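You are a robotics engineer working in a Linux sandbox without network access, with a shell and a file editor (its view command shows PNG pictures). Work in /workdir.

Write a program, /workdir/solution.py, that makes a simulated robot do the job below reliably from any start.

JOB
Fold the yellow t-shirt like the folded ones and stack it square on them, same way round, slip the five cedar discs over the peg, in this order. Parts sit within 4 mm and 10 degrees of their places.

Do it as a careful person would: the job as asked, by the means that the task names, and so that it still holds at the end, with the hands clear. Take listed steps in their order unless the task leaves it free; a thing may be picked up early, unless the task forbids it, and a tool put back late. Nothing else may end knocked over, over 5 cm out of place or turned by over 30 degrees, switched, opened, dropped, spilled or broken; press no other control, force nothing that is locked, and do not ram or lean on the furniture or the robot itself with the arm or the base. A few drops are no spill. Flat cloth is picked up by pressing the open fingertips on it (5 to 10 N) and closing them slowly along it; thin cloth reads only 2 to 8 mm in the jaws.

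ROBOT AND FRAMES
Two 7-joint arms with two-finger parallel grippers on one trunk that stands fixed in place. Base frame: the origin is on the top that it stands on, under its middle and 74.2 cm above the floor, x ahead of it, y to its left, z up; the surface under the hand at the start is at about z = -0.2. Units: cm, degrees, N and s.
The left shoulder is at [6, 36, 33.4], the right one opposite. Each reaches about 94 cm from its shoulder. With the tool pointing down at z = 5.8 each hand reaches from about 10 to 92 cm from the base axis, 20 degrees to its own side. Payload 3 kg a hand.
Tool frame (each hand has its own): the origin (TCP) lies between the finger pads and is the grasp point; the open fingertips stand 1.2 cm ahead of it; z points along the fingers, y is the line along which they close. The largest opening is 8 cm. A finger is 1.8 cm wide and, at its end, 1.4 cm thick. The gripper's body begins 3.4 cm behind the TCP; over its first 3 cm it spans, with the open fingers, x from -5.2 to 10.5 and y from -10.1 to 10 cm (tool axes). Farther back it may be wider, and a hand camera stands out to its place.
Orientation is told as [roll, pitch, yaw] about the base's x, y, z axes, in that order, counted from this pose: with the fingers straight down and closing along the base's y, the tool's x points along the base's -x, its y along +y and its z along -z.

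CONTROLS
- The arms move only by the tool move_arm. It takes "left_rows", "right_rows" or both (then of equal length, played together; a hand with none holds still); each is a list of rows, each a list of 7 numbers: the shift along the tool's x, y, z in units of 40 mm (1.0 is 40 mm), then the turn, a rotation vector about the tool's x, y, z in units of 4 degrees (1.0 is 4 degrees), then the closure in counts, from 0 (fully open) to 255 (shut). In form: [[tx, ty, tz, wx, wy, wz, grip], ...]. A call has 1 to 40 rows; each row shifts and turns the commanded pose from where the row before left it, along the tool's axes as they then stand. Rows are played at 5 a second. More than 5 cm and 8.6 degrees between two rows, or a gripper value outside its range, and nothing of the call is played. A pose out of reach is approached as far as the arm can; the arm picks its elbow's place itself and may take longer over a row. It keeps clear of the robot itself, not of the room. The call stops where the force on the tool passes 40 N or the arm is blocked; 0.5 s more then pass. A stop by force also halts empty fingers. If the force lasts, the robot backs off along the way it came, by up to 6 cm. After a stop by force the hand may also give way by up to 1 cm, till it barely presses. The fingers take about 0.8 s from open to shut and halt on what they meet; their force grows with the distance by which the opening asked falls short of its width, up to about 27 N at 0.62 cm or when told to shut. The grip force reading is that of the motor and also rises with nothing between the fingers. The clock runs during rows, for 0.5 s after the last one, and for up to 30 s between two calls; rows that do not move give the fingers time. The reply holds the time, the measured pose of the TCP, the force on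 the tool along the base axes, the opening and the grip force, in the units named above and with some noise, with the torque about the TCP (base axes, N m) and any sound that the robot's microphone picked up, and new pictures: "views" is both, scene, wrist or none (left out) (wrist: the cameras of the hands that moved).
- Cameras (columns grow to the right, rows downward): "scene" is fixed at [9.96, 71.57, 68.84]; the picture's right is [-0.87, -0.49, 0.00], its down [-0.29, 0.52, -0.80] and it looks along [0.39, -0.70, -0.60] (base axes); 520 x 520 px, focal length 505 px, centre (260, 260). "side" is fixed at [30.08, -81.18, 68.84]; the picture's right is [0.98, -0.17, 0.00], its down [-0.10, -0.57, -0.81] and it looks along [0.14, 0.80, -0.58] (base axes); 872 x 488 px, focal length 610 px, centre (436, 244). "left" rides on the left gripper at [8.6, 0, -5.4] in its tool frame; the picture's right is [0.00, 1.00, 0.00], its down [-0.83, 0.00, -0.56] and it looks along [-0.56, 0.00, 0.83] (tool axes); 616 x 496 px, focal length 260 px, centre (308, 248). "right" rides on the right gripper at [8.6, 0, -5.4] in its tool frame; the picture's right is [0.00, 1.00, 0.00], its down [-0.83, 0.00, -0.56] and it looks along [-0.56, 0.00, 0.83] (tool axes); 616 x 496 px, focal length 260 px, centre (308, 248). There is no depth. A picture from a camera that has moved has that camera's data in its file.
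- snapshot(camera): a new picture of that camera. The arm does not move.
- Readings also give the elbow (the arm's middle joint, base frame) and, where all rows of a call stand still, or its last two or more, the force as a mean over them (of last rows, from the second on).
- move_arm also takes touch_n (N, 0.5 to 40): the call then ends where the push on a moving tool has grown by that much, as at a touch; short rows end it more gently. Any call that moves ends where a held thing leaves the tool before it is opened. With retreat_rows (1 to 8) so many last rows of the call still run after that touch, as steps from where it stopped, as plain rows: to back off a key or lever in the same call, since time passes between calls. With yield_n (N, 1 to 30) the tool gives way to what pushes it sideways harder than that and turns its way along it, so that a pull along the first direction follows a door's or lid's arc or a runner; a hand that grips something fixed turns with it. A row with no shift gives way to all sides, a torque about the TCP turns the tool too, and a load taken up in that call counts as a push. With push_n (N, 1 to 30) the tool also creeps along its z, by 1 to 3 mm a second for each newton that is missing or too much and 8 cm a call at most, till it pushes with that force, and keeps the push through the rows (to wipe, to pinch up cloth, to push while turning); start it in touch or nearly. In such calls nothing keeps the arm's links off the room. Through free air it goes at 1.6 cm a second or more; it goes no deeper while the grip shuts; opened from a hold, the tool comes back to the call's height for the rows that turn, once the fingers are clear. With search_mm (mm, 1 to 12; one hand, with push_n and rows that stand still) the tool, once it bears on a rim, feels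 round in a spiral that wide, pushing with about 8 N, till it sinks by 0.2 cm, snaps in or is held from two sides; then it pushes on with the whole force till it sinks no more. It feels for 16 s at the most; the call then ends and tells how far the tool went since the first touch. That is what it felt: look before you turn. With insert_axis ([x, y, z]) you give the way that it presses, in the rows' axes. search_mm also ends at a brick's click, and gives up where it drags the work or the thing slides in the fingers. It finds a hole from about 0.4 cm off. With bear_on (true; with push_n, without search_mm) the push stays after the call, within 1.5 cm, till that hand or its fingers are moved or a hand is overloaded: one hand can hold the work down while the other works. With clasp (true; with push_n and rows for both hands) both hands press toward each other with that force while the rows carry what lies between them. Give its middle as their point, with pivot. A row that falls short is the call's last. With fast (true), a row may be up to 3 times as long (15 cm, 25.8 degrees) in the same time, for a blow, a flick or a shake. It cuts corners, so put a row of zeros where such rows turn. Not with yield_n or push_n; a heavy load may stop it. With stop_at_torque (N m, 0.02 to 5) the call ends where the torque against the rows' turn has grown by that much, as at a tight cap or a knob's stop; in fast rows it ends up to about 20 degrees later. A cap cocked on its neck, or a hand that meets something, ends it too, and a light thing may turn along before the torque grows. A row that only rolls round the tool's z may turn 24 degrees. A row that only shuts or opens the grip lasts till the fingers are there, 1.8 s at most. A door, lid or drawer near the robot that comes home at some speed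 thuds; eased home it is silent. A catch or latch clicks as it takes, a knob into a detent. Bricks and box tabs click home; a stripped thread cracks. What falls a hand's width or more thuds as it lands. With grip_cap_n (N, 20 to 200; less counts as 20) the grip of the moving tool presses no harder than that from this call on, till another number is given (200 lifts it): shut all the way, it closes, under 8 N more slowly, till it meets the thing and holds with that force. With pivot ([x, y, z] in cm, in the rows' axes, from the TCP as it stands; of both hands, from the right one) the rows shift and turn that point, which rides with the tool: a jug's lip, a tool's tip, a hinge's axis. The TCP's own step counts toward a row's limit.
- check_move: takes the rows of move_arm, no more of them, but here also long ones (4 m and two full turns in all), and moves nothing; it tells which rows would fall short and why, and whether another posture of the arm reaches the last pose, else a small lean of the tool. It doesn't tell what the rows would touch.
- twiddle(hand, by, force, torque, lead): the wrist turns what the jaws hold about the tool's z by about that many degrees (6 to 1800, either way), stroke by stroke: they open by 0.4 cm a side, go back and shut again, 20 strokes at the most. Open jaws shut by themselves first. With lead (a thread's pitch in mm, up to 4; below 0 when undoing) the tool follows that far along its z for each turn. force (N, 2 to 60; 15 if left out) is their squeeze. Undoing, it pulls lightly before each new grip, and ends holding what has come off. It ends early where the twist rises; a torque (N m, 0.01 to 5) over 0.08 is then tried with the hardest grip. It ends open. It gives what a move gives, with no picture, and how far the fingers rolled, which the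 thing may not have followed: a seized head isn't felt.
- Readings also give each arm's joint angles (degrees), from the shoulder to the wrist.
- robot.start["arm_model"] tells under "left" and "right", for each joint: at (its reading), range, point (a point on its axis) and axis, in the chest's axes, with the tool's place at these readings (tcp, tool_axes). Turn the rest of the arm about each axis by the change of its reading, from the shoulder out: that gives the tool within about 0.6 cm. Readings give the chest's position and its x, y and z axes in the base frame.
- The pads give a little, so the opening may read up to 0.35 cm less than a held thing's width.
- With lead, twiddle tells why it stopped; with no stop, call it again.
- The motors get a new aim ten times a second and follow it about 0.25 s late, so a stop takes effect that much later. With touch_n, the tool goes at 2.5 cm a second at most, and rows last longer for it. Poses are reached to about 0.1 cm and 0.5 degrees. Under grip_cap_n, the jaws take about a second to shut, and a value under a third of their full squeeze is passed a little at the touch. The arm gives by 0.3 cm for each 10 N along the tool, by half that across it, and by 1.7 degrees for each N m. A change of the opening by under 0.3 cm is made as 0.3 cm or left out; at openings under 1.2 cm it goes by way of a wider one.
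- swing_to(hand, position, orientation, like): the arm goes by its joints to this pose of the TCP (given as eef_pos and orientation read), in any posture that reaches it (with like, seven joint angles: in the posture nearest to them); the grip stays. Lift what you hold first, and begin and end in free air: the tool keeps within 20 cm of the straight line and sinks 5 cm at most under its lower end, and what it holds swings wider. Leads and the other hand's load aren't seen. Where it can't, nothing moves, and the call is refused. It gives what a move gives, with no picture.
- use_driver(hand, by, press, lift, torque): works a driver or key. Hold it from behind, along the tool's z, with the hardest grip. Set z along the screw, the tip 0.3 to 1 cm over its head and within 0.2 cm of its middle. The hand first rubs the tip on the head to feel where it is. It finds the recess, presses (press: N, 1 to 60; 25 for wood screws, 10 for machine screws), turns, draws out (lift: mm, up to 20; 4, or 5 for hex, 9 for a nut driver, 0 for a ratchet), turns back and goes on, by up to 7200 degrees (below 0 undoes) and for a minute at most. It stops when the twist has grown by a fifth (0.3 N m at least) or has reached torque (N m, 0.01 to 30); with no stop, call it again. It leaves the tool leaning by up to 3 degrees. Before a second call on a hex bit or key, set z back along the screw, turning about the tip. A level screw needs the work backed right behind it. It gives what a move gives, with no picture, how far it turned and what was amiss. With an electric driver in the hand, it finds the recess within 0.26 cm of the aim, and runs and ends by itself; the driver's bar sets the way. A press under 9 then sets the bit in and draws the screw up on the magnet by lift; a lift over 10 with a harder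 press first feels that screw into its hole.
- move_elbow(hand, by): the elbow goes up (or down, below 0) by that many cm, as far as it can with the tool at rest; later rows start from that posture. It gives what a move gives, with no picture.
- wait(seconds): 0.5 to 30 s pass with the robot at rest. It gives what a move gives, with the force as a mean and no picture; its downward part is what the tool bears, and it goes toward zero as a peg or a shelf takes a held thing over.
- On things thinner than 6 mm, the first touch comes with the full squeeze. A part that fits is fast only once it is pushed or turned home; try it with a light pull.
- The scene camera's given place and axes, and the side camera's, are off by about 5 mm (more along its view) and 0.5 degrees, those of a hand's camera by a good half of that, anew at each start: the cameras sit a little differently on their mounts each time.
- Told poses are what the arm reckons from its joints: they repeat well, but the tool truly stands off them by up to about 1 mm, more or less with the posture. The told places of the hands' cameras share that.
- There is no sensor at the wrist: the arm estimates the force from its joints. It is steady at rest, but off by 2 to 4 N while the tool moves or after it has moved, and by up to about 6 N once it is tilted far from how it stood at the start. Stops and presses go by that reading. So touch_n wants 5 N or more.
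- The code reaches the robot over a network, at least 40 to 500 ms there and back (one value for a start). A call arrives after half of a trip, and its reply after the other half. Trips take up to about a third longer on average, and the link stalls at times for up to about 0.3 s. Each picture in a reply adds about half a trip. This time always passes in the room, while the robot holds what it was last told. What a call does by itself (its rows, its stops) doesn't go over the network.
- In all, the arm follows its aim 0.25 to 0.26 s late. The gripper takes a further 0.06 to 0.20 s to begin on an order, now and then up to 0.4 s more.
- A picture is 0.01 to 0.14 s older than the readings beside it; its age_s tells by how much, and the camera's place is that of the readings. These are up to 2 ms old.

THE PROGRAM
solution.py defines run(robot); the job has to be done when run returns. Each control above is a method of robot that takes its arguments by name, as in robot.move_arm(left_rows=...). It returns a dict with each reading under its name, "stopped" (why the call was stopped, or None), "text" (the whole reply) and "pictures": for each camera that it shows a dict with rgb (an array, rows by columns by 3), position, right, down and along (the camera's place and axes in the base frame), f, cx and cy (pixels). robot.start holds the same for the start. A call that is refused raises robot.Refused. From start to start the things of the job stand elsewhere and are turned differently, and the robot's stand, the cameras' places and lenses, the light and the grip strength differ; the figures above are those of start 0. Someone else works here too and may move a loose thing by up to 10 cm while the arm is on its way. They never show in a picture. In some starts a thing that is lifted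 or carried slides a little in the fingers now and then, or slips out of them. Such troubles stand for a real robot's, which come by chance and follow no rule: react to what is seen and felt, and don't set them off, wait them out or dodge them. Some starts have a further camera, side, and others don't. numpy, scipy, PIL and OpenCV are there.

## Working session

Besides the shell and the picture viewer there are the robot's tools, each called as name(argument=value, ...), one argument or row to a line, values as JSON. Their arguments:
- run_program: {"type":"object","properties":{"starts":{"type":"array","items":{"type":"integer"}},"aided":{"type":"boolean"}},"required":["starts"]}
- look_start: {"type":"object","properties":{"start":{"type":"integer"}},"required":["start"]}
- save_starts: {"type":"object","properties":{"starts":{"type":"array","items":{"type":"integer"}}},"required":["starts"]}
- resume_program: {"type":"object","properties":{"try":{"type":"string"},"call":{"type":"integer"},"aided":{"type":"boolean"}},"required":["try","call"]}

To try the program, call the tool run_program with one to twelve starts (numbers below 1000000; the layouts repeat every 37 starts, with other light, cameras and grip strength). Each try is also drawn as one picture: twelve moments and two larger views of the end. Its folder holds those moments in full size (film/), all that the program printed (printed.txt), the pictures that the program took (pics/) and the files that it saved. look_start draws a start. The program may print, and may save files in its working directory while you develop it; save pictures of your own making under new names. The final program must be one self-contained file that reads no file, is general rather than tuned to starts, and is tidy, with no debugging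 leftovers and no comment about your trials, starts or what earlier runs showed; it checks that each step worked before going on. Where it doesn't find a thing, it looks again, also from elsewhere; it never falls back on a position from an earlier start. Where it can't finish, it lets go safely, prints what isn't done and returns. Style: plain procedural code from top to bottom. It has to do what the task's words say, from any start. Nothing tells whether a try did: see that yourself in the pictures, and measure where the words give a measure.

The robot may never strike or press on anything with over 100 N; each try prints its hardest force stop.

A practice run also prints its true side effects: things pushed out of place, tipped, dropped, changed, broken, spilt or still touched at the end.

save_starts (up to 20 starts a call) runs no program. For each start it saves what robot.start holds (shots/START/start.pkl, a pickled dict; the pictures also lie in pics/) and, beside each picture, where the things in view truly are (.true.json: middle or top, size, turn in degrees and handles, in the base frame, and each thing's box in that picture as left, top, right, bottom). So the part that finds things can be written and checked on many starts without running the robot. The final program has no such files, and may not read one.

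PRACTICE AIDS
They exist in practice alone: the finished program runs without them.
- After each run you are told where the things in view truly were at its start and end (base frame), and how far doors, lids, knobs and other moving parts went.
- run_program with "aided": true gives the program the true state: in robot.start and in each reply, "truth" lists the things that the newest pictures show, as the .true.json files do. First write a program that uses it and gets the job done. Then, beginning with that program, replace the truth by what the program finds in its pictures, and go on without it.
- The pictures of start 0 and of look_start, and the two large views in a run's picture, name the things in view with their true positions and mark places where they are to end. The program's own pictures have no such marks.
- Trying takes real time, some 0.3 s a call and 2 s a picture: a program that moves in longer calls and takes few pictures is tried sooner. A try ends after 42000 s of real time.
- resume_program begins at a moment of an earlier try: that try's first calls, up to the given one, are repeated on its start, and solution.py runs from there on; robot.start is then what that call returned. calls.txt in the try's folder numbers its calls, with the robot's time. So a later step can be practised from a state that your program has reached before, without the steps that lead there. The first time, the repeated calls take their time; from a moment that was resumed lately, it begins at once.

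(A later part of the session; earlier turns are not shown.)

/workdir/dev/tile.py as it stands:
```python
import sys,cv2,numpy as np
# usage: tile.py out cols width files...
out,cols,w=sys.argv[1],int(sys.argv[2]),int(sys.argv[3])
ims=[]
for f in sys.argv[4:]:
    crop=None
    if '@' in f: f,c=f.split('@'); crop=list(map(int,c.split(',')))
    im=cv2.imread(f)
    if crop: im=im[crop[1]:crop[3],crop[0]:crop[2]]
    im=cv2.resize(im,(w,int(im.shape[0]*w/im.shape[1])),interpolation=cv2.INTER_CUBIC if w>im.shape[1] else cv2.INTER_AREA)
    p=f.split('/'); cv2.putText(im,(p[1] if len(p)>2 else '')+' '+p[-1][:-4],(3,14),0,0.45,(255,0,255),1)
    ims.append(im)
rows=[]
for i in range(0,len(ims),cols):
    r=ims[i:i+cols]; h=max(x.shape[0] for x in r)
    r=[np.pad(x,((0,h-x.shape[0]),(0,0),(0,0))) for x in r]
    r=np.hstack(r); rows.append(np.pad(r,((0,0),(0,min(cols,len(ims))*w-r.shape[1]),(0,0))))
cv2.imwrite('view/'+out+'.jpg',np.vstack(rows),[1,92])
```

```bash
cd /workdir; ls runs/045_start462 | head -20; head -30 runs/045_start462/calls.txt | cut -c1-250; cat runs/045_start462/*.json 2>/dev/null | head -c 1500; grep -h "touch\|survey" runs/045_start4*/log.txt | grep -v "^$" | awk '/survey/ || NR<0' | cut -c1-80; grep -H "touch" runs/04[1245]_start*/log.txt | awk -F'[][]' '{split($2,a," "); if (a[1]<40) print}' | cut -c1-130
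```

```text
calls.txt
film
film.png
log.txt
m03.pkl
m04.pkl
m05.pkl
m06.pkl
m07.pkl
m08.pkl
m09.pkl
m10.pkl
m11.pkl
m12.pkl
m15.pkl
m16.pkl
m17.pkl
m18.pkl
m19.pkl
m20.pkl
1 2.0 s swing_to
2 3.8 s swing_to
3 3.8 s snapshot
4 5.5 s swing_to
5 6.5 s swing_to
6 6.6 s snapshot
7 6.7 s snapshot
8 9.6 s swing_to
9 12.6 s swing_to
10 14.0 s move_arm
11 15.2 s move_arm
12 16.8 s move_arm
13 18.2 s move_arm
14 18.9 s move_arm
15 22.7 s swing_to
16 25.3 s swing_to
17 26.7 s move_arm
18 26.7 s snapshot
19 29.6 s swing_to
20 32.5 s swing_to
21 32.5 s snapshot
22 55.6 s swing_to
23 56.9 s move_arm
24 58.9 s move_arm
25 63.4 s move_arm
26 67.3 s move_arm
27 71.2 s move_arm
28 72.4 s move_arm
29 73.3 s move_arm
30 75.0 s move_arm
[ 31.4   21] survey True z -0.34 [48.1, 18.3] 4.0 [22.0, 18.3] work [46.8, -24.2
[ 28.1   21] survey True z -0.27 [39.3, -6.2] -12.5 [21.9, 18.4] work [26.9, -46
[ 31.0   21] survey True z -0.49 [52.0, 4.8] -14.0 [21.9, 18.4] work [38.2, -35.
[ 31.5   22] survey True z -0.27 [47.8, -0.7] -1.5 [21.9, 18.2] work [42.5, -42.
[ 32.9   24] survey True z -0.37 [41.3, 0.6] -11.5 [21.9, 18.4] work [29.6, -40.
[ 26.7   23] survey True z 1.66 [52.0, 10.1] -9.5 [20.9, 17.6] work [40.9, -30.5
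[ 31.0   22] survey True z -0.24 [52.3, 16.3] 8.0 [22.0, 18.5] work [55.5, -26.1
[ 28.8   20] survey True z -0.31 [41.6, 11.5] 9.5 [22.0, 18.4] work [45.5, -31.1
[ 29.3   20] survey True z -0.33 [41.5, 10.3] 10.0 [22.1, 18.6] work [45.1, -32.
[ 30.4   21] survey True z -0.73 [50.2, 4.5] -3.5 [22.1, 18.4] work [43.8, -37.6
[ 30.5   22] survey True z -0.87 [51.6, 8.5] 9.0 [22.2, 18.6] work [56.1, -33.9]
[ 29.4   21] survey True z -0.11 [51.8, -9.4] -13.5 [22.1, 18.6] work [38.2, -49
runs/041_start14/log.txt:[ 19.4   14]    touch True z 0.78 [38.92, -30.04] [1.9, -0.6, 0.1] 3.02
runs/041_start24/log.txt:[ 20.5   14]    touch True z 1.01 [40.02, -32.04] [0.2, -0.1, 2.0] 3.04
runs/041_start421/log.txt:[ 19.9   15]    touch True z 0.99 [35.06, -4.01] [0.5, 0.3, 3.0] 2.98
runs/041_start428/log.txt:[ 18.9   15]    touch True z 0.42 [34.99, -16.04] [-0.6, 0.0, 1.4] 3.03
runs/041_start431/log.txt:[ 21.4   15]    touch True z 1.22 [39.98, -32.05] [0.5, 0.5, 2.0] 3.04
runs/041_start436/log.txt:[ 20.1   15]    touch True z 0.59 [34.08, -1.01] [-1.0, -0.9, 0.6] 3.01
runs/041_start441/log.txt:[ 19.3   13]    touch True z 0.39 [38.06, -2.02] [0.2, -0.4, 0.6] 2.98
runs/041_start442/log.txt:[ 23.1   16]    touch True z 0.71 [45.06, -2.95] [-1.7, 0.8, -0.4] 2.98
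runs/041_start443/log.txt:[ 17.6   12]    touch True z 1.04 [42.07, -15.01] [-0.3, -0.5, 2.0] 2.99
runs/041_start444/log.txt:[ 18.6   12]    touch True z 1.01 [45.0, -5.05] [-0.9, -0.5, 1.8] 3.01
runs/041_start445/log.txt:[ 22.1   15]    touch True z 0.78 [32.93, -14.99] [-1.6, -1.6, -0.5] 2.98
runs/041_start446/log.txt:[ 21.1   16]    touch True z 0.72 [33.97, -12.01] [1.2, 1.1, 0.4] 3.03
runs/042_start421/log.txt:[ 19.8   23]    touch True z 1.00 [35.03, -3.97] [-0.1, 0.4, 3.0] 2.99
runs/042_start442/log.txt:[ 23.1   21]    touch True z 0.72 [45.02, -3.05] [-1.9, 1.3, -0.1] 2.98
runs/042_start447/log.txt:[ 23.1   26]    touch True z 0.95 [37.05, -21.99] [1.5, 1.1, 0.7] 3.02
runs/042_start448/log.txt:[ 19.4   19]    touch True z 1.04 [35.05, -7.97] [1.9, 0.6, 2.1] 2.95
runs/042_start449/log.txt:[ 21.4   22]    touch True z 1.02 [39.01, 0.0] [0.3, -0.8, 0.1] 2.95
runs/042_start450/log.txt:[ 20.4   23]    touch True z 0.81 [38.09, -24.04] [-1.1, 1.5, 0.4] 3.01
runs/042_start451/log.txt:[ 17.4   20]    touch True z 1.02 [39.0, -23.99] [-0.3, -1.4, -0.1] 3.03
runs/042_start452/log.txt:[ 22.8   22]    touch True z 0.70 [32.07, -6.97] [0.3, -0.1, 2.2] 2.97
runs/042_start453/log.txt:[ 21.3   23]    touch True z 0.60 [39.0, -26.99] [-0.7, -1.5, 1.1] 2.97
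runs/042_start454/log.txt:[ 24.4   26]    touch True z 0.67 [34.97, -19.06] [-0.2, -0.6, 1.9] 3.0
runs/042_start455/log.txt:[ 20.3   20]    touch True z 1.16 [45.0, -0.99] [-1.8, -0.6, -0.5] 3.04
runs/042_start456/log.txt:[ 18.7   21]    touch True z 0.79 [33.05, -10.01] [0.3, -0.4, 0.0] 3.03
runs/045_start457/log.txt:[ 20.1   13]    touch True z 0.86 [31.04, -6.99] [0.4, 1.3, 2.4] 3.02
runs/045_start458/log.txt:[ 18.6   13]    touch True z 0.94 [38.94, -29.99] [-0.2, -0.6, -1.4] 2.98
runs/045_start459/log.txt:[ 19.7   13]    touch True z 0.71 [34.01, -16.04] [0.9, -0.3, 1.1] 2.99
runs/045_start460/log.txt:[ 21.1   14]    touch True z 0.91 [37.96, -24.98] [2.1, 0.1, 1.3] 2.94
runs/045_start461/log.txt:[ 21.1   15]    touch True z 0.83 [38.04, -23.95] [0.9, 1.2, -1.0] 3.0
runs/045_start462/log.txt:[ 15.2   12]    touch True z 2.88 [21.97, -5.98] [-0.1, 1.0, 1.6] 3.03
runs/045_start463/log.txt:[ 20.3   14]    touch True z 0.96 [44.0, -10.1] [-1.1, 1.7, 1.8] 2.95
runs/045_start464/log.txt:[ 18.6   13]    touch True z 0.90 [34.99, -13.94] [0.9, -1.1, 0.5] 3.0
runs/045_start465/log.txt:[ 18.9   13]    touch True z 0.89 [35.96, -15.96] [0.4, -1.2, 0.0] 2.99
runs/045_start466/log.txt:[ 18.7   13]    touch True z 0.48 [36.0, -18.96] [-0.9, 0.4, 0.4] 3.0
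runs/045_start467/log.txt:[ 20.4   14]    touch True z 0.33 [44.07, -17.02] [-1.3, 0.3, 0.5] 3.02
runs/045_start468/log.txt:[ 19.2   13]    touch True z 1.10 [39.95, -31.96] [-0.2, -0.5, -1.1] 3.04
```

```bash
cd /workdir; ls runs/045_start462/pics | head -8; P=runs/045_start462; python3 dev/tile.py a462 3 600 $P/o01.png $P/o02.png $(ls $P/pics/*.png | head -5)
```

```text
000_left.json
000_left.png
000_right.json
000_right.png
000_scene.json
000_scene.png
000_side.json
000_side.png
```

View /workdir/view/a462.jpg

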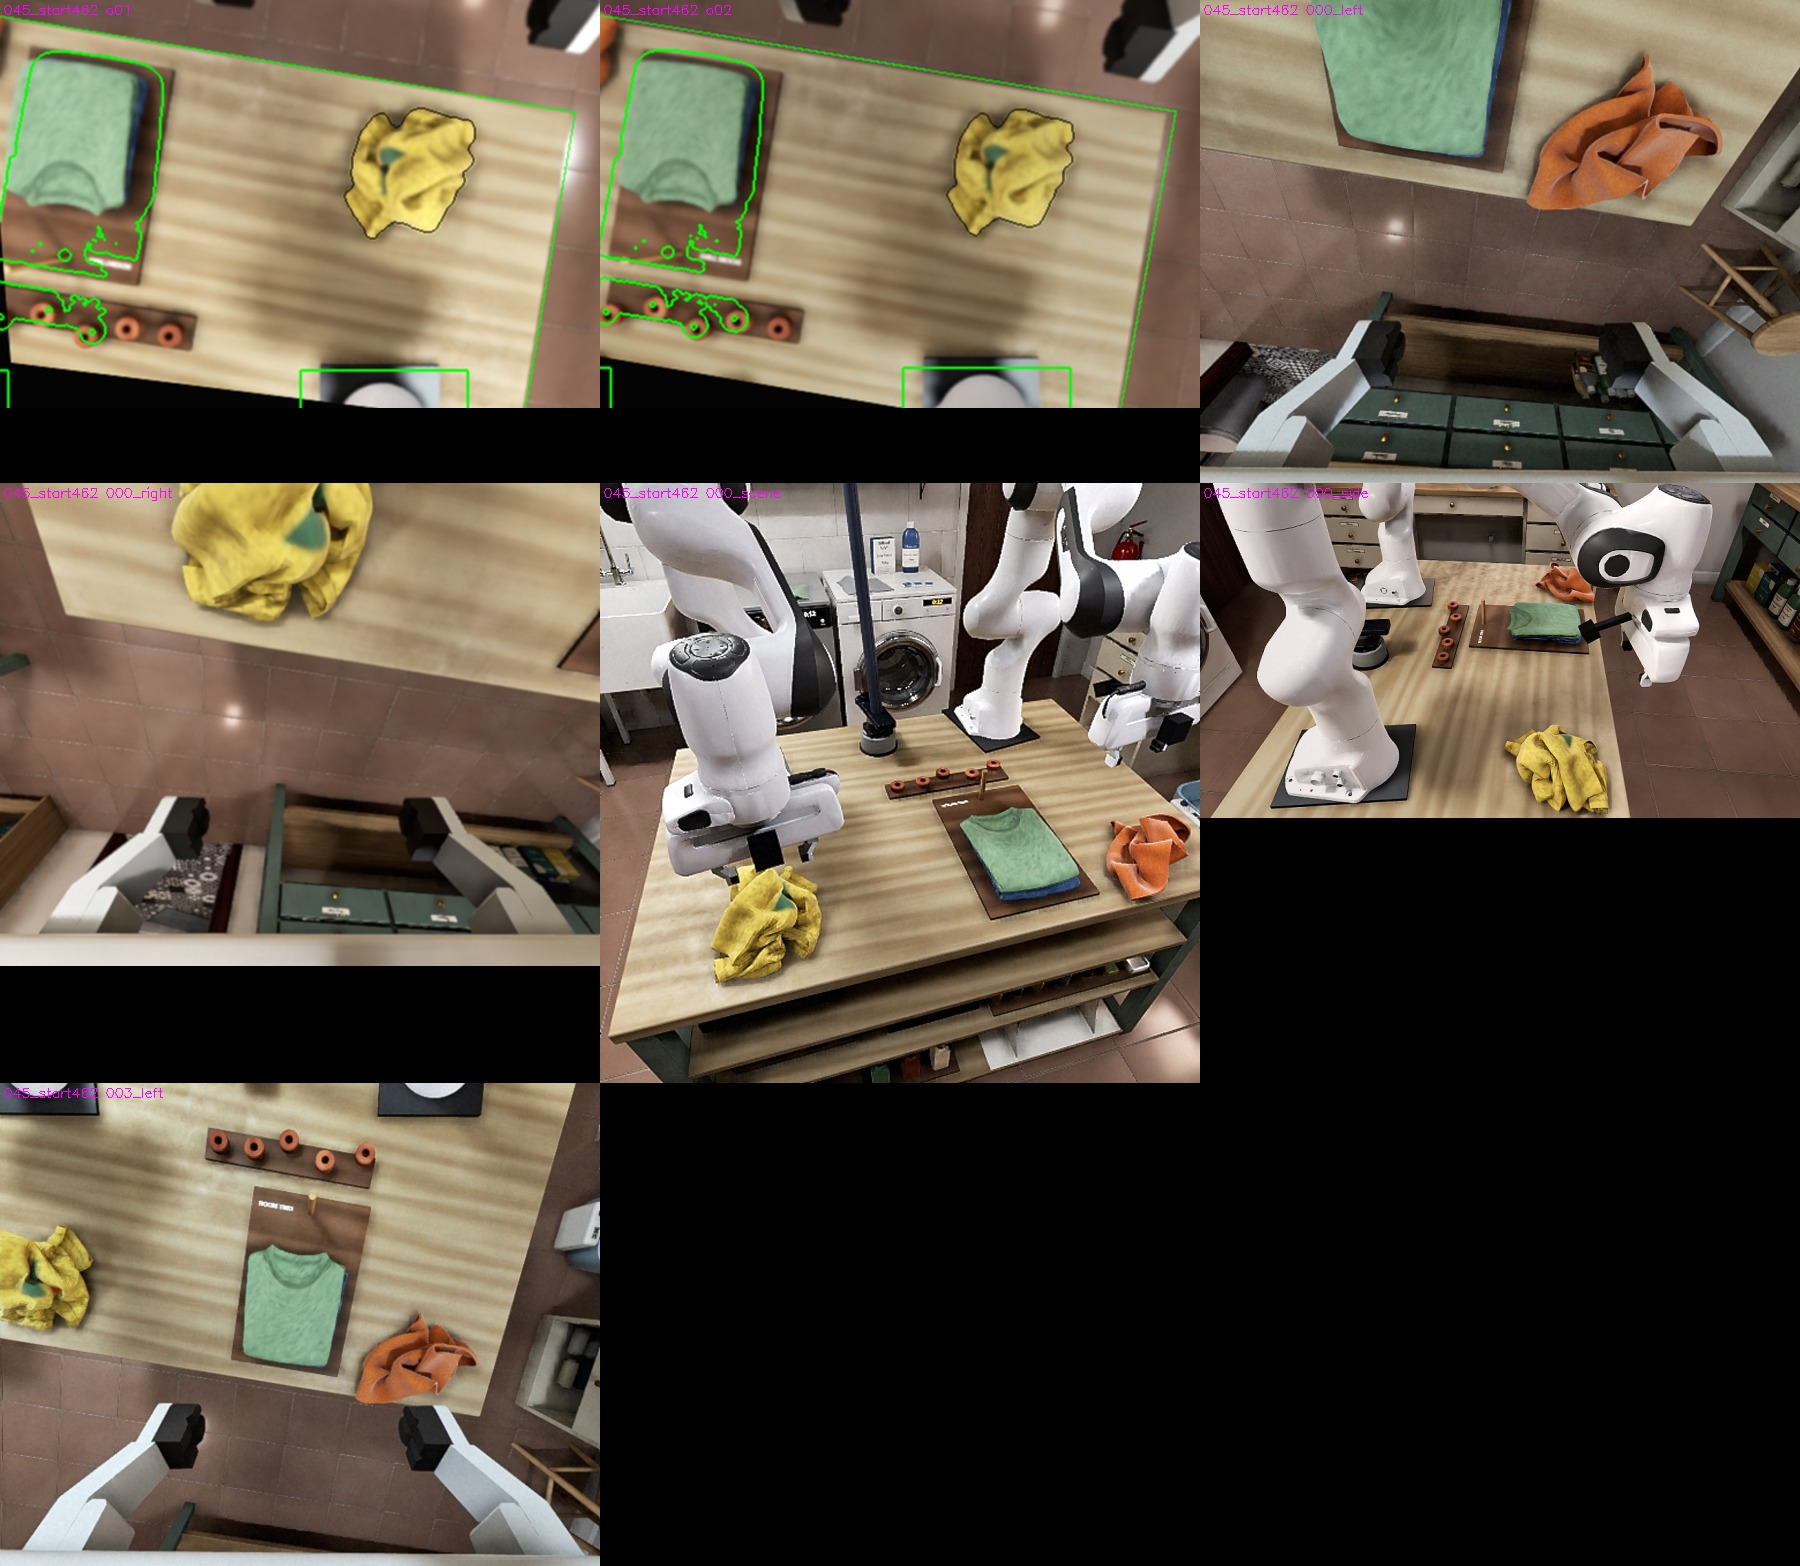

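```bash
cd /workdir; cat src/3_model.py src/4_plan.py
```

```text
# ---------------------------------------------------------------- how the shirt lies

SHIRT_RIM = resample(SHIRT, 1.5)
SHIRT_DEPTH = depth_in(region(SHIRT + (40, 0)))


def in_shirt(points):
    return sample(SHIRT_DEPTH, points + (40, 0))


def past_crease(lie, points):
    """A lie is [x, y, turn, crease angle, crease offset]: the flat shirt, folded once along a line, on the table."""
    return (points - (0, 21)) @ unit(lie[3]) - lie[4]


def mirrored(lie, points):
    return points - 2 * past_crease(lie, points)[..., None] * unit(lie[3])


def on_table(lie, points):
    points = np.asarray(points, float)
    return out_of(frame_at(lie[:2], lie[2]), np.where(past_crease(lie, points)[..., None] > 0, mirrored(lie, points), points))


def misfit(lie, shirt):
    rim = into(frame_at(lie[:2], lie[2]), shirt["outline"][::2])
    inside = np.minimum(np.maximum(in_shirt(rim), in_shirt(mirrored(lie, rim))), -past_crease(lie, rim) - 0.3)
    outside = np.minimum(sample(shirt["depth"], on_table(lie, SHIRT_RIM)), 0)
    dot = 0 if shirt["dot"] is None else max(0, length(on_table(lie, DOT) - shirt["dot"]) - 1.5)
    return np.r_[inside, outside, [dot] * 8]


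def refine(lie, shirt):
    for scale in (2.0, 0.7):
        lie = optimize.least_squares(misfit, lie, args=(shirt,), loss="cauchy", f_scale=scale, x_scale=[1, 1, 3, 3, 1], max_nfev=20).x
    return np.minimum(abs(misfit(lie, shirt)), 4).mean(), lie


def fit_shirt(shirt):
    """The lie that explains the shirt's outline best, and its mean error."""
    angles = np.arange(0, 360, 5)
    rays = unit(angles)
    seen = (shirt["outline"] @ rays.T).max(0)
    turned = (np.arange(len(angles)) - np.arange(len(angles))[:, None]) % len(angles)
    guesses = []
    for angle in range(0, 360, 10):
        for offset in range(0, 28, 2):
            extent = (on_table([0, 0, 0, angle, offset], SHIRT_RIM) @ rays.T).max(0)
            gaps = seen - extent[turned]
            shifts = 2 * gaps @ rays / len(angles)
            errors = abs(gaps - shifts @ rays.T).mean(1)
            for turn in np.flatnonzero((errors < np.roll(errors, 1)) & (errors <= np.roll(errors, -1)) & (errors < 2.2)):
                lie = np.r_[shifts[turn], angles[turn], angle, offset]
                guesses.append((np.minimum(abs(misfit(lie, shirt)), 4).mean(), lie))
    starts = []
    for error, lie in sorted(guesses, key=lambda guess: guess[0]):
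        if len(starts) < 10 and all(abs(wrap(lie[2:4] - other[2:4])).max() > 25 for other in starts):
            starts.append(lie)
    return min([refine(lie, shirt) for lie in starts], key=lambda fit: fit[0], default=(np.inf, None))


def face_of(lie, shirt):
    """1 if the main part of the shirt lies face up, -1 if face down, 0 if that can't be seen."""
    part = -1 if past_crease(lie, DOT) > 0 else 1
    if abs(past_crease(lie, DOT)) < 1:
        return 0
    if shirt["dot"] is not None:
        return part
    return -part if in_shirt(mirrored(lie, DOT)) < -1 else 0


def lies_single(lie, point):
    return abs(past_crease(lie, point)) < 3 or in_shirt(mirrored(lie, point)) < -1.5


def sleeve_on_top(shirt, lie, side):
    """Whether a sleeve lies flipped over onto the chest. A crease that is lifted under it would leave it there."""
    frame = frame_at(lie[:2], lie[2])
    return sample(shirt["depth"], out_of(frame, (21 * side, 27.5))) < -2 and flap_edge(shirt, frame, (4 * side, 22), (12 * side, 34)) > 1


def inward_from(shirt, point):
    ring = unit(np.arange(0, 360, 10))
    return unit(heading(np.clip(sample(shirt["depth"], point + 2.5 * ring) + 0.3, 0, 0.6) @ ring))


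def inside_corner(shirt, corner):
    """The spot to pinch for a corner of the outline: on the bare table, and deeper after each miss."""
    aim = corner + (1.5 + world["missed"]) * inward_from(shirt, corner)
    off = length(CELLS - aim) + 5 * np.maximum(0, 2.8 - world["free"]) + 20 * (shirt["depth"] < 0.7)
    return CELLS[np.unravel_index(np.argmin(off), off.shape)]


def tips_of(shirt):
    """Corners that stick out of the outline, sharpest first: (bluntness, where to pinch, inward direction)."""
    outline = shirt["outline"]
    blunt = sample(cv2.GaussianBlur(shirt["mask"].astype(np.float32), (0, 0), 3.0 * PX), outline)
    corners = np.flatnonzero(blunt == ndimage.minimum_filter1d(blunt, 13, mode="wrap"))
    spots = [inside_corner(shirt, outline[i]) for i in corners]
    return sorted([(blunt[i] + length(spot - outline[i]) / 50, spot, inward_from(shirt, outline[i])) for i, spot in zip(corners, spots)],
                  key=lambda tip: tip[0])


# ---------------------------------------------------------------- planning holds and lays

def span_of(spots):
    """A span is where the two hands are: [x, y, line, width, run]. The line points from the right hand to the left.

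    The run is how far to the left of that line the hands start when they lay the cloth down there."""
    across = spots[..., 0, :] - spots[..., 1, :]
    x, y = np.moveaxis(spots.mean(-2), -1, 0)
    return np.stack([x, y, 90 + wrap(heading(across) - 90), length(across), 0 * x], -1)


def lay_frame(lay):
    """The frame of a laid cloth: toward the left hand, and toward the trailing end."""
    return np.stack([lay[..., :2], unit(lay[..., 2]), unit(lay[..., 2] + 90 * np.sign(lay[..., 4]))], -2)


def move_of(start, lay, *profile, slack=0.0, twist=0.0, tuck=False):
    """A move pinches at one span and lays at another. Its profile has rows of (phase, share of the run, height).

    The phase is 0 at the pinch, 1 at the top of the lay and 2 at its end; the last row is for the opened hands.
    Up to the top, the hands keep some slack. twist is the share of a style's twist that the hands may take.
    With tuck, the wrists lean farther out than at the pinch, which keeps hanging flaps from spreading."""
    rows = np.array([(0, 0, CLEAR_Z), (0, 0, PINCH_Z), *profile])
    ticks = np.arange(2 * len(rows) - 1) / 2
    return {"start": start, "lay": lay, "slack": slack, "twist": twist, "tuck": tuck,
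            "profile": np.stack([np.interp(ticks, np.arange(len(rows)), column) for column in rows.T], 1)}


def hanging_move(start, lay, drop, **options):
    """Lift the shirt clear, lower its end onto the table, and draw it out smooth."""
    return move_of(start, lay, *np.linspace((0, 0, 14), (1, 1, drop + 4), 3), (1.2, 0.92, 0.75 * drop),
                   (2, 0.12, LAY_Z + 3), (2, 0, LAY_Z), (2, -0.06, LAY_Z + 7), **options)


def strip_width():
    return world["pile"]["size"][1] - SPREAD


def side_move(spots, inward):
    """Lift a crease back over the strip, which stays down, and lay it again so that its flap goes under."""
    start, strip = span_of(spots), strip_width()
    lay = span_of(spots + (CREASE_PINCH / 2 - 0.5) * inward[..., None, :]) + (0, 0, 0, STRETCH - 0.5, 0)
    lay[..., 4] = (strip - 2.2) * np.sign(np.sum(unit(lay[..., 2] + 90) * inward, -1))
    return move_of(start, lay, (0.3, 0.1, 6), (0.8, 0.55, strip - 3), (1, 1, strip - 0.9),
                   (2, 0.17, LAY_Z + 3), (2, 0, LAY_Z), (2, -0.15, LAY_Z + 7))


def pile_move(spots):
    """Carry the doubled strip over the peg and lay it on the pile. The opened fingers stroke the pinched loop flat."""
    start, pile, depth = span_of(spots), world["pile"]["frame"], world["pile"]["size"][0]
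    lay = start * (0, 0, 0, 1, 0) + np.r_[out_of(pile, (depth / 2 - WIDE_PINCH / 2 - 1.1, 0)), heading(pile[2]), 0.5, depth - 1.5]
    return move_of(start, lay, *np.linspace((0, 0, depth + 6), (1, 1, depth + 12), 4), (1, 1, PILE_TOP + depth + 2),
                   (2, 0.15, PILE_TOP + LAY_Z + 3), (2, 0, PILE_TOP + LAY_Z), (2, -0.2, PILE_TOP + LAY_Z + 0.3), tuck=True)


def hand_paths(move, style):
    """Both hands' poses along a move, with their cameras outward, and the joints to begin with."""
    phase, behind, height = move["profile"].T
    start, lay, share = move["start"][..., None, :], move["lay"][..., None, :], np.minimum(phase, 1)[:, None]
    span = (1 - share) * start + share * lay
    line, width, across = span[..., 2], span[..., 3:4] - move["slack"] * share * (phase[:, None] <= 1), unit(span[..., 2] + 90)
    width[..., 0, :] += np.clip(20 - width[..., 0, :], 0, 6)
    middle = span[..., :2] + behind[:, None] * lay[..., 4:] * unit(lay[..., 2] + 90)
    blend = np.maximum(0, 1 - abs(phase - np.arange(3)[:, None]))
    paths, joints = {}, {}
    for hand, outward, own in zip(HANDS, (line, line + 180), np.split(style, 2, -1)):
        camera = outward + move["twist"] * (own[..., 6:7] + own[..., 7:] * share[:, 0])
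        aside, ahead = own[..., 1:4], own[..., 4:6] + (0, BOW)
        if move["tuck"]:
            aside, ahead = aside[..., :1] + (0, 1, 1) * (TUCK + aside / 3), own[..., 4:6]
        lean = (aside @ blend)[..., None] * unit(camera) - (ahead @ blend[1:])[..., None] * np.sign(lay[..., 4:]) * across
        paths[hand] = place(hand, middle + width / 2 * unit(outward), world["table_z"] + height, camera + 180, lean)
        joints[hand] = upright(hand, paths[hand][..., 0, :], own[..., 0])
    return paths, joints


def faults_of(move, style):
    paths, joints = hand_paths(move, style)
    poses = np.concatenate(list(paths.values()), -2)
    fingers = [poses[..., :2] + 2.9 * unit(poses[..., 3] + turn) for turn in (90, -90)]
    footing = np.minimum(sample(world["bare"], fingers), sample(world["on_table"], fingers) + 1).min(0)
    odd = np.broadcast_to((style - STYLE[0]) / STYLE[3], footing.shape[:-1] + STYLE[0].shape)
    aloft = np.interp(poses[..., 2] - world["table_z"], (PINCH_Z, LAY_Z, PILE_TOP + LAY_Z), (-2, 0.9, 3))
    return np.concatenate([rehearse(paths, joints), cramped(np.maximum(footing, aloft)), odd], -1)


def improved(faults, x, low, high):
    """Lower the sum of the squared faults by damped Gauss-Newton steps. Gives that sum and the parameters."""
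    scale = (high - low) / 10
    for _ in range(12):
        now, *nudged = faults(x + np.vstack([0 * x, 0.05 * np.diag(scale)]))
        slopes = (np.array(nudged) - now) / 0.05
        slopes[np.where(slopes @ now > 0, x <= low, x >= high)] = 0
        steps = [np.linalg.solve(slopes @ slopes.T + damping * np.eye(len(x)), slopes @ now) for damping in np.geomspace(0.05, 5000, 12)]
        tries = np.clip(x - scale * steps, low, high)
        costs = length(faults(tries)) ** 2
        x = tries[np.argmin(costs)]
        if costs.min() > 0.96 * now @ now - 0.5:
            break
    return costs.min(), x


def best_of(faults, guesses, low, high):
    """Improve the best few guesses that differ, until one is good enough."""
    costs, best = length(faults(guesses)), (np.inf, None)
    for enough in (5, 12, 25, 50, np.inf):
        guess = guesses[np.argmin(costs)]
        costs[length((guesses - guess) / (high - low + 1)) < 0.15] = np.inf
        best = min(best, improved(faults, guess, low, high), key=lambda found: found[0])
        if best[0] < enough:
            break
    return best


def styles():
    """A spread of styles to start from."""
    picks = np.random.default_rng(0).uniform(STYLE[1], STYLE[2], (120, STYLE.shape[1]))
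    return STYLE[0] + np.linspace(0, 1, len(picks))[:, None] * (picks - STYLE[0])


def with_style(move):
    cost, style = best_of(lambda style: faults_of(move, style), styles(), *STYLE[1:3])
    return dict(move, style=style, cost=cost)


def pinch_cost(spots):
    """Roughly how hard it is to pinch at pairs of points (left, right)."""
    span = span_of(spots)[..., None, :]
    leans = np.kron(list(itertools.product((-25, 0), repeat=2)), np.eye(STYLE.shape[1] // 2)[1])
    return (length(faults_of(move_of(span, span), STYLE[0] + leans)) ** 2).min(-1)


def plan_pinch(hold, spots):
    return with_style(move_of(span_of(spots), span_of(spots), twist=hold[0] != "crease"))


def off_bare_table(points):
    room = np.minimum(sample(world["bare"], points), sample(world["on_table"], points) - 1)
    return np.maximum(0, 1.5 - room) * np.sqrt(10 / points.shape[-2])


def placements(shape, width, runs, count):
    """A spread of lays that leave a shape on the bare table."""
    x, y, line = np.random.default_rng(0).uniform((-18, -16, 15), (12, 18, 165), (4000, 3)).T
    lays = np.c_[out_of(world["work"], np.c_[x, y]), line, np.full_like(x, width), np.resize(runs, len(x))]
    lays[:, :2] = out_of(lay_frame(lays), -(shape.min(0) + shape.max(0)) / 2)
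    costs = length(off_bare_table(out_of(lay_frame(lays), shape))) ** 2
    return lays[costs < costs.min() + 30][:count]


def held_points(hold):
    """A hold is (step, side, order). These are the points of the flat shirt that the left and the right hand hold."""
    step, side, order = hold
    u = strip_width() / 2
    points = {"crease": [(u, np.interp(u, *HALF_SHIRT[[6, 5]].T) - 1.3), (u, 1.3)], "edge": [SEAM, HEM],
              "diagonal": [SLEEVE * (-1, 1), HEM], "sleeves": [SLEEVE * (-1, 1), SLEEVE]}[step]
    return np.array(points)[::order] * (side, 1)


def cross_ends():
    """Where the left and the right hand lift the strip, from its middle. After a miss, that is nearer its sides."""
    return np.array([(side * (5.1 + 0.5 * world["missed"]), -0.6) for side in (1, -1)])


def holds_after(hold):
    """The holds that the shirt offers when it has been laid down from this one."""
    step, side, order = hold
    if step == "crease":
        return [None]
    offered = {"edge": [("crease", -side), ("crease", side), ("edge", -side), ("diagonal", side)],
               "diagonal": [("edge", side), ("sleeves", 1)], "sleeves": [("diagonal", side), ("diagonal", -side)]}[step]
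    return [(*kind, way) for kind in offered for way in (order, -order)]


def hanging(held, points):
    """Where points of the shirt hang below two held ones: along their line, and down from it."""
    along, down = np.moveaxis(into(frame_at(held.mean(0), heading(held[0] - held[1])), points), -1, 0)
    return np.stack([along, abs(down) - 1], -1)


def later_moves(hold, following, frames):
    """What comes after laying the shirt down in these frames: the next pinch, or the last two folds."""
    def landed(points):
        return out_of(frames, hanging(held_points(hold), points))

    if following:
        return [move_of(*[span_of(landed(held_points(following)))] * 2, twist=0.3 * (following[0] != "crease"))]
    return [side_move(landed(held_points(hold) * (-1, 1)), -frames[..., 2, :]),
            pile_move(landed(cross_ends() + (0, SHIRT_LENGTH / 2)) - (0, 2))]


def plan_lay(hold, following, begun=None):
    """The move that lays the shirt down from a hold so that the following one can be taken, face up if that is a crease.

    begun is the planned pinch. Without it, only the way down from the top is judged."""
    held = held_points(hold)
    shape, flat = hanging(held, SHIRT_RIM[::2]), length(held[0] - held[1])
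    pinched = flat + 2 * (hold[0] == "crease") if begun is None else begun["start"][3]
    drop, width = shape[:, 1].max() + 1, max(flat, pinched) + STRETCH
    slack = min(width - pinched + 1, np.inf if hold[0] == "sleeves" else 7)
    ways = [1, -1] if following and following[0] != "crease" else [np.sign(unit(heading(held[0] - held[1]) + 90) @ (DOT - held[0]))]

    def move_to(lay):
        move = hanging_move(lay if begun is None else begun["start"], lay, drop, slack=slack, twist=hold[0] != "crease")
        return dict(move, profile=move["profile"][move["profile"][:, 0] >= (begun is None)])

    def faults(x):
        frames, run = lay_frame(x[:, :5]), abs(x[:, 4:5])
        moves = [move_to(x[:, :5])] + later_moves(hold, following, frames)
        line = np.linspace((-0.5, 0), (0.5, 0), 7)
        ends = np.hstack([out_of(frames, width * line), out_of(frames, min(width, 36) * line) + run[..., None] * frames[:, 2:]])
        return np.hstack([off_bare_table(out_of(frames, shape)), np.maximum(0, 2 - sample(world["bare"], ends)), (run - drop - 4) / 2.5]
                         + [faults_of(move, style) for move, style in zip(moves, np.split(x[:, 5:], len(moves), 1))])

    plans, own, (usual, low, high, _) = [], slice(5, 5 + STYLE.shape[1]), np.tile(STYLE, 2 if following else 3)
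    for way in sorted(ways):
        lays = placements(shape, width, way * (drop + np.array([4, -2])), 240)
        runs = sorted(way * np.array([0.75 * drop + 2, drop + 6]))
        guesses = np.c_[lays, np.tile(usual, (len(lays), 1))]
        if begun is not None:
            guesses[:, own] = begun["style"]
        plans.append(best_of(faults, guesses, np.r_[-20, -90, 0, width, runs[0], low], np.r_[100, 40, 180, width, runs[1], high]))
        if plans[0][0] < 15:
            break
    cost, x = min(plans, key=lambda plan: plan[0])
    return dict(move_to(x[:5]), style=x[own], cost=cost)


def cost_from(hold, limit):
    """The cost of the cheapest chain of moves from a hold to the pile, or limit if none is cheaper."""
    if hold is None:
        return 0
    best = limit
    for following in holds_after(hold) if limit > MOVE_COST * (STEPS.index(hold[0]) + 1) else []:
        left = best - MOVE_COST - 8
        rest = cost_from(following, left)
        if rest < left:
            if (hold, following) not in world["lay_costs"]:
                world["lay_costs"][hold, following] = plan_lay(hold, following)["cost"]
            best = min(best, MOVE_COST + rest + world["lay_costs"][hold, following])
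    return best


def too_costly():
    """The cost from which a plan isn't worth trying. It is higher where even the last folds are cramped."""
    return 8 * MOVE_COST + min(cost_from(("crease", side, order), np.inf) for side in (1, -1) for order in (1, -1))


def wariness(hand, spot):
    """A cost for the times that a hand has gone for this spot in vain."""
    return 15 * sum(other == hand and length(q[:2] - spot) < 5 for other, q in world["tried"]) ** 2


def best_move(offers):
    """The first move of the cheapest chain to the pile. An offer is a cost, a hold and where to pinch for it."""
    best, limit = None, too_costly()
    offers = [(cost + sum(map(wariness, HANDS, spots)), hold, plan_pinch(hold, spots)) for cost, hold, spots in offers]
    for cost, hold, begun in sorted(offers, key=lambda offer: offer[0] + MOVE_COST * STEPS.index(offer[1][0]) + offer[2]["cost"]):
        for following in holds_after(hold):
            left = limit - cost - begun["cost"] - 5
            rest = cost_from(following, left)
            if rest < left:
                move = plan_lay(hold, following, begun)
                if cost + move["cost"] + rest < limit:
                    best, limit = dict(move, hold=hold), cost + move["cost"] + rest
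    return best


def pinch_spot(shirt, lie, point):
    """Where to pinch a corner of the shirt, with room for the fingers, and how far that is from where it should be."""
    ring = unit(np.arange(0, 360, 10))
    expected, within = on_table(lie, [point, point + unit(heading((in_shirt(point + 2.5 * ring) > 0) @ ring))])
    found = shirt["outline"][np.argmin(length(shirt["outline"] - (expected + 4 * (expected - within))))]
    spot = inside_corner(shirt, found)
    return np.r_[spot, max(length(found - expected), length(spot - found) - 1.5 - world["missed"])]


def crease_spots(shirt, lie, ends):
    """Where to pinch the two ends of a crease, and how far that is from where they should be."""
    steps, spots = np.arange(-4, 8, 0.2), []
    for end in ends:
        line = on_table(lie, end + steps[:, None] * unit(heading(ends.mean(0) - end)))
        first = np.argmax((sample(shirt["depth"], line) > 1.2 + world["missed"] / 2) & (sample(world["free"], line) > 2.4))
        spots.append(np.r_[line[first], abs(steps[first])])
    return np.array(spots)


def holds_on(shirt, lie):
    """The holds that the shirt offers in this lie."""
    face, offers = face_of(lie, shirt), []
    for step, side, order in itertools.product(STEPS, (1, -1), (1, -1)):
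        held = held_points((step, side, order))
        if step == "sleeves" and side < 0:
            continue
        if step == "crease" and (face != 1 or past_crease(lie, held).max() > -3 or sleeve_on_top(shirt, lie, side)):
            continue
        spots = crease_spots(shirt, lie, held) if step == "crease" else np.array([pinch_spot(shirt, lie, point) for point in held])
        misses = spots[:, 2] / np.where(abs(held[:, 0]) == SLEEVE[0], 2.2, 1)
        if misses.max() < 3.9 and all(lies_single(lie, point) for point in held):
            cost = 4 * sum(np.maximum(0, misses - 1) ** 2)
            offers += [(cost + 20 * (up > face), (step, side * up, order), spots[:, :2]) for up in ([face] if face else [1, -1])]
    return offers


def holds_by_tips(shirt):
    """Where the shirt's lie isn't known, two far-apart corners are taken to be the ends of its sleeves."""
    pairs = [(60 * (blunt_a + blunt_b) + 50 - length(a - b), np.array([a, b]))
             for (blunt_a, a, _), (blunt_b, b, _) in itertools.permutations(tips_of(shirt)[:6], 2) if length(a - b) > 33]
    return [(cost, ("sleeves", 1, 1), spots) for cost, spots in sorted(pairs, key=lambda found: found[0])[:6]]


def plan_trail(hand):
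    """Stops along which one hand trails the hanging shirt out, so that both its ends can be pinched."""
    shape = np.array([[-24, 0], [-10, 5], [-10, -5], [5, 9], [5, -9], [22, 6], [22, -6]]) * np.sign(MID_YAW[hand])
    lays = placements(shape, 0, [48, 48, 40, 30, 15], 500)
    frames, run, yaw = lay_frame(lays), lays[:, 4:], lays[:, 2] + 180 * (hand == "left")
    lifted = raised(pose(hand), max(0, world["table_z"] + 30 - pose(hand)[2]))
    high, low = (place(hand, frames[:, 0] + along * unit(yaw), world["table_z"] + height, yaw, -10 * unit(yaw))
                 for along, height in ((run - 22, 53), (-22, LAY_Z)))
    paths = np.hstack([np.linspace(lifted, high, 6, axis=1), np.linspace(high, low, 5, axis=1)])
    faults = rehearse({hand: paths}, {hand: np.array(reading(hand, "joint angles"))})
    costs = length(np.hstack([faults, off_bare_table(out_of(frames, shape)), np.sqrt(2 * (48 - run))])) ** 2
    costs += sum(pinch_cost(out_of(frames, [(22, aside), (-22, aside)])) for aside in (-5, 5)) / 2
    return [{hand: q} for q in paths[np.argmin(costs), [0, 5, -1]]]
```

```bash
cd /workdir; cat src/6_discs.py; cat /tmp/t9.py | head -30; cat dev/mk.sh dev/r10.py; ls runs | sed 's/_start.*//' | uniq -c | tail -20; df -h . | tail -1
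```

```text
# ---------------------------------------------------------------- the discs

def strain(room):
    return 1.4 * np.maximum(0, 2.5 - room) ** 2


def make_way_for(hand):
    other = OTHER[hand]
    azimuth = -100 * np.sign(MID_YAW[other])
    aside = place(other, SHOULDER[other][:2] + 34 * unit(azimuth), 36, azimuth)
    if not is_at(other, aside):
        swing(other, aside)


def locate_peg():
    """Find the peg as the right hand reckons it, from two views half a turn apart."""
    make_way_for("right")
    yaws, peg, seen = np.arange(0, 180, 15), world["peg"], []
    yaw = yaws[np.argmax(np.minimum(*[leeway("right", eye_pose("right", peg, 27, yaws + turn, 34.2)) for turn in (0, 180)]))]
    for turn in (0, 180):
        swing("right", eye_pose("right", peg, 27, yaw + turn, 34.2))
        for _ in range(4):
            go({"right": eye_pose("right", peg, 27, yaw + turn, 34.2)}, gap=8)
            aim, peg = peg, find_peg(picture("right"), peg, 5)
            if peg is None:
                return False
            if length(peg - aim) < 0.4:
                break
        seen.append(peg)
    world["peg"] = np.mean(seen, axis=0)
    return True


def view_of(spot):
    make_way_for("right")
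    return view_from_above("right", spot, 38, 0)


def loose_discs(pic, on_rim):
    for spots in [False, True] if on_rim else [False]:
        discs = [disc for disc in find_discs(pic, 2.2, spots) if length(disc - world["peg"][:2]) > 2.4
                 and length(disc - pic["position"][:2]) < 28 and sample(world["obstacles"]["pile"][0], disc) < 0]
        if discs:
            break
    return discs


def look_for_discs(everywhere):
    """Locate the peg anew if it has moved, and find the discs that lie loose round it or farther off."""
    pic = view_of(world["peg"])
    peg = find_peg(pic, world["peg"], 12)
    if peg is not None and length(peg - world["peg_from_above"]) > 0.2:
        world["peg"] = peg
        locate_peg()
        pic = view_of(world["peg"])
        peg = find_peg(pic, world["peg"], 2)
        world["peg_from_above"] = world["peg"] if peg is None else peg
    discs = [disc + (world["peg"] - world["peg_from_above"])[:2] for disc in loose_discs(pic, everywhere)]
    around = frame_at(world["peg"][:2], heading(world["work"][1]))
    for offset in [(-5, -25), (-5, 18), (18, -24), (18, 10), (5, -50), (-16, -14)]:
        if everywhere and not discs:
            discs = loose_discs(view_of(out_of(around, offset)), True)
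    return discs


def stood_off(q, by):
    """A pose shifted the way that the hand leans."""
    return q + np.r_[by * min(length(q[4:]) / 20, 1) * unit(heading(q[4:])), 0, 0, 0, 0]


def way_down(q):
    """Stops from high over a disc down to it: along the fingers, and more steeply at the end."""
    return [raised(backed(q, 13 / np.cos(np.radians(length(q[4:])))), 2.5), raised(backed(q, 1.2), 1.4), q]


def shortfall(hand, way):
    return world["robot"].check_move(**{hand + "_rows": rows_through(hand, np.array(way))})["text"]


def plan_grasp(discs, failed):
    """A hand and a pose for picking up one of the discs, with the fingers and the hand clear of all else."""
    yaw, lean = (g.ravel() for g in np.meshgrid(np.arange(0, 360, 6), (0, 12, -12, 24, -19, -24, -28, 35, 44)))
    choices = []
    for index, disc in enumerate(discs):
        others = np.array([np.r_[other, world["table_z"] + 1.6] for other in discs if other is not disc] + [(0, 0, -50)])
        for hand in HANDS:
            poses = place(hand, disc, world["table_z"] + 1.6, yaw, lean[:, None] * unit(yaw))
            lowest = (HULL @ np.swapaxes(tool_axes(poses), -1, -2))[..., 2].min(-1) + 1.6
            crowded = np.maximum(0, DISC_RADIUS + 1 - clearance(poses, others, 5.6))
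            costs = (3 * strain(leeway(hand, poses) + 0.5) + 25 * crowded ** 2 + 1000 * (lowest < 0.3)
                     + abs(lean) / 8 + 5 * (hand == "left") + 2 * index)
            for _, missed in filter(lambda grasp: grasp[0] == hand and length(grasp[1][:2] - disc) < 1.5, failed):
                costs += 15 + 60 * (length(wrap(poses[:, 3:] - missed[3:])) < 25)
            choices += [(costs[i], hand, poses[i]) for i in np.argsort(costs)[:30] if costs[i] < 250]
    for _, hand, q in sorted(choices, key=lambda choice: choice[0]):
        make_way_for(hand)
        if "no clear posture" not in shortfall(hand, way_down(stood_off(q, 1.3))[::2]):
            return hand, q
    return None


def has_disc(hand):
    return world["gap"][hand] == 0 and reading(hand, "finger_gap") > 0.85 * DISC_HEIGHT


def come_over_disc(hand, q, top):
    """Come over a disc and look once more. Gives the pose put right (None if the disc is gone), and whether its hole shows."""
    grip([hand], [8])
    if swing(hand, way_down(q)[0]):
        pic = picture(hand)
        for on_rim in (False, True):
            for disc in find_discs(pic, top - 0.6 * on_rim, on_rim):
                if length(disc - q[:2]) < 2.4:
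                    return np.r_[disc, q[2:]], not on_rim
    return None, False


def lower_to_disc(hand, q, opening):
    """Lower the fingers until they touch or are at the pose. Gives the fingertips' height over the table."""
    if go(*[{hand: stop} for stop in way_down(q)[:-1]], speed=2.5, gap=opening, touch_n=12) and touch_down(hand, q):
        go({hand: raised(pose(hand), 0.1)})
    return pose(hand)[2] - TIP - world["table_z"]


def set_disc_down(hand, spot):
    """Carry the disc to the bare spot and put it down there, level as it was picked up."""
    now = pose(hand)
    turns = np.arange(-180, 180, 15)
    poses = place(hand, spot, world["table_z"] + 3.2, now[3] + turns, length(now[4:]) * unit(heading(now[4:]) + turns))
    q = poses[np.argmin(strain(leeway(hand, poses) - 3) + abs(poses[:, 3] - now[3]) / 100)]
    go(*[{hand: stop} for stop in way_down(now)[1::-1]], speed=16)
    if has_disc(hand) and swing(hand, raised(q, 14)) and has_disc(hand):
        go({hand: q}, speed=16)
    if has_disc(hand) and touch_down(hand, raised(pose(hand), q[2] - 2.2 - pose(hand)[2])):
        go({hand: raised(pose(hand), 0.15)})
    held = has_disc(hand)
    let_go([hand], 5.6)
    return held and length(pose(hand)[:2] - spot[:2]) < 7


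def fetch_disc(hand, q, spot):
    """Pick a disc up and bring it to the bare spot. Close to the robot, the fingers take it with their front edges."""
    q = come_over_disc(hand, q, 2.2)[0]
    for short in [] if q is None else np.arange(0, 1.7, 0.15):
        if "fall short" not in shortfall(hand, way_down(stood_off(q, short))):
            if lower_to_disc(hand, stood_off(q, short), 5.6) < 1.8:
                grip([hand], [4.5, 0, 0])
            if has_disc(hand):
                return set_disc_down(hand, spot)
            let_go([hand], 5.6)
            break
    return False


def grip_centred(spot):
    """Take the disc from the bare spot, centring it in the right hand by closing twice, a quarter turn apart.

    A disc that stands on its rim is leant over instead, so that it falls flat."""
    make_way_for("right")
    q, flat = come_over_disc("right", np.r_[spot[:2], world["table_z"] + TIP + 0.2, spot[3:]], DISC_HEIGHT)
    if q is None:
        return False
    if lower_to_disc("right", q, 6.5) < 0.6:
        grip(["right"], [4.5, 4, 0, 5])
        go({"right": pose("right") - (0, 0, 0, 90, 0, 0)}, turn=80)
        grip(["right"], [4, 0, 0])
    now, width = pose("right"), reading("right", "finger_gap")
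    if has_disc("right") and flat and abs(width - 2 * DISC_RADIUS) < 0.45:
        return True
    if has_disc("right") and not flat:
        lean = 33 * unit(now[3] + 90) if width < 3.4 else 42 * unit(now[3])
        go({"right": raised(now, 2.5)}, {"right": np.r_[raised(now, 1.9)[:4], lean]}, speed=8)
    let_go(["right"], width + 1.8 if has_disc("right") else 6.5)
    return False


def slip_over_peg(spot):
    """Bring the held disc over the peg, feel it on, and let it go as far down as the hand gets."""
    peg, now = world["peg"], pose("right")
    on_top = place("right", peg, now[2] + PEG_TOP, heading(peg - SHOULDER["right"]) + 45)
    if go({"right": raised(now, PEG_TOP + 3)}, {"right": raised(on_top, 3)}, {"right": raised(on_top, 1)}):
        for feeling in ({}, {"search_mm": 4}):
            if has_disc("right") and touch_down("right", raised(on_top, -1.2)) and pose("right")[2] > on_top[2] - 0.5:
                grip(["right"], [0] * 8, push_n=7, **feeling)
        for _ in range(3):
            if has_disc("right") and -2 < pose("right")[2] - on_top[2] < -0.5:
                touch_down("right", raised(pose("right"), peg[2] - 2.7 - pose("right")[2]))
    on_peg = has_disc("right") and pose("right")[2] < on_top[2] - 0.9 and length(pose("right")[:2] - peg[:2]) < 1.5
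    if has_disc("right") and not on_peg:
        set_disc_down("right", spot)
        locate_peg()
    else:
        let_go(["right"], 5.6)
    return on_peg


def thread_discs():
    """Slip the discs over the peg, one by one. True if all are on it."""
    for name, top in (("low", BOARD_TOP), ("pile", PILE_TOP + 3.5)):
        world["obstacles"][name] = (world["obstacles"][name][0], top)
    world["peg_from_above"] = world["peg"] + (0, 0, 1)
    spot, failed, count, worked = bare_spot(world["free"]), [], 0, True
    for _ in range(3 * DISCS):
        discs = [] if worked else [disc for disc in loose_discs(view_of(spot), True) if length(disc - spot[:2]) < 12]
        discs += [disc for disc in look_for_discs(count < DISCS and not discs) if all(length(disc - seen) > 2.5 for seen in discs)]
        if not discs:
            break
        discs.sort(key=lambda disc: length(disc - spot[:2]))
        worked = length(discs[0] - spot[:2]) < 1.5
        if not worked:
            grasp = plan_grasp(discs, failed)
            worked = grasp is not None and fetch_disc(*grasp, spot)
            if grasp is not None and not worked:
                failed.append(grasp)
        worked = worked and grip_centred(spot) and slip_over_peg(spot)
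        count += worked
    return count >= DISCS and not discs
import sys,re,glob,pickle,os,json,numpy as np
from PIL import Image
exec(''.join(open(f).read() for f in sorted(glob.glob('/workdir/src/*.py'))))
def load(f):
    j=json.load(open(f[:-4]+'.json')); j['rgb']=np.array(Image.open(f).convert('RGB')); return j
if __name__=='__main__':
    print(sorted(glob.glob('runs/041_start442/pics/*'))[:6]); print(open(sorted(glob.glob('runs/041_start442/pics/*right.json'))[3]).read())
#!/bin/sh
# usage: mk.sh [extra files]   (dev build);  mk.sh final
cd /workdir
if [ "$1" = final ]; then cat src/*.py > solution.py; else cat src/*.py dev/tail.py "$@" > solution.py; fi
python3 -c "import ast;ast.parse(open('solution.py').read())" && wc -l solution.py


after("survey")(lambda out: world.update(moves_left=26))
      1 026
      1 027
      1 028
      1 029
      1 030
      1 031
      1 032
      1 033
      1 034
      1 035
      1 036
      1 037
      1 038
      1 039
     12 040
     12 041
     12 042
      2 043
      2 044
     12 045
/dev/vda        252G  6.9G   75G   9% /
```

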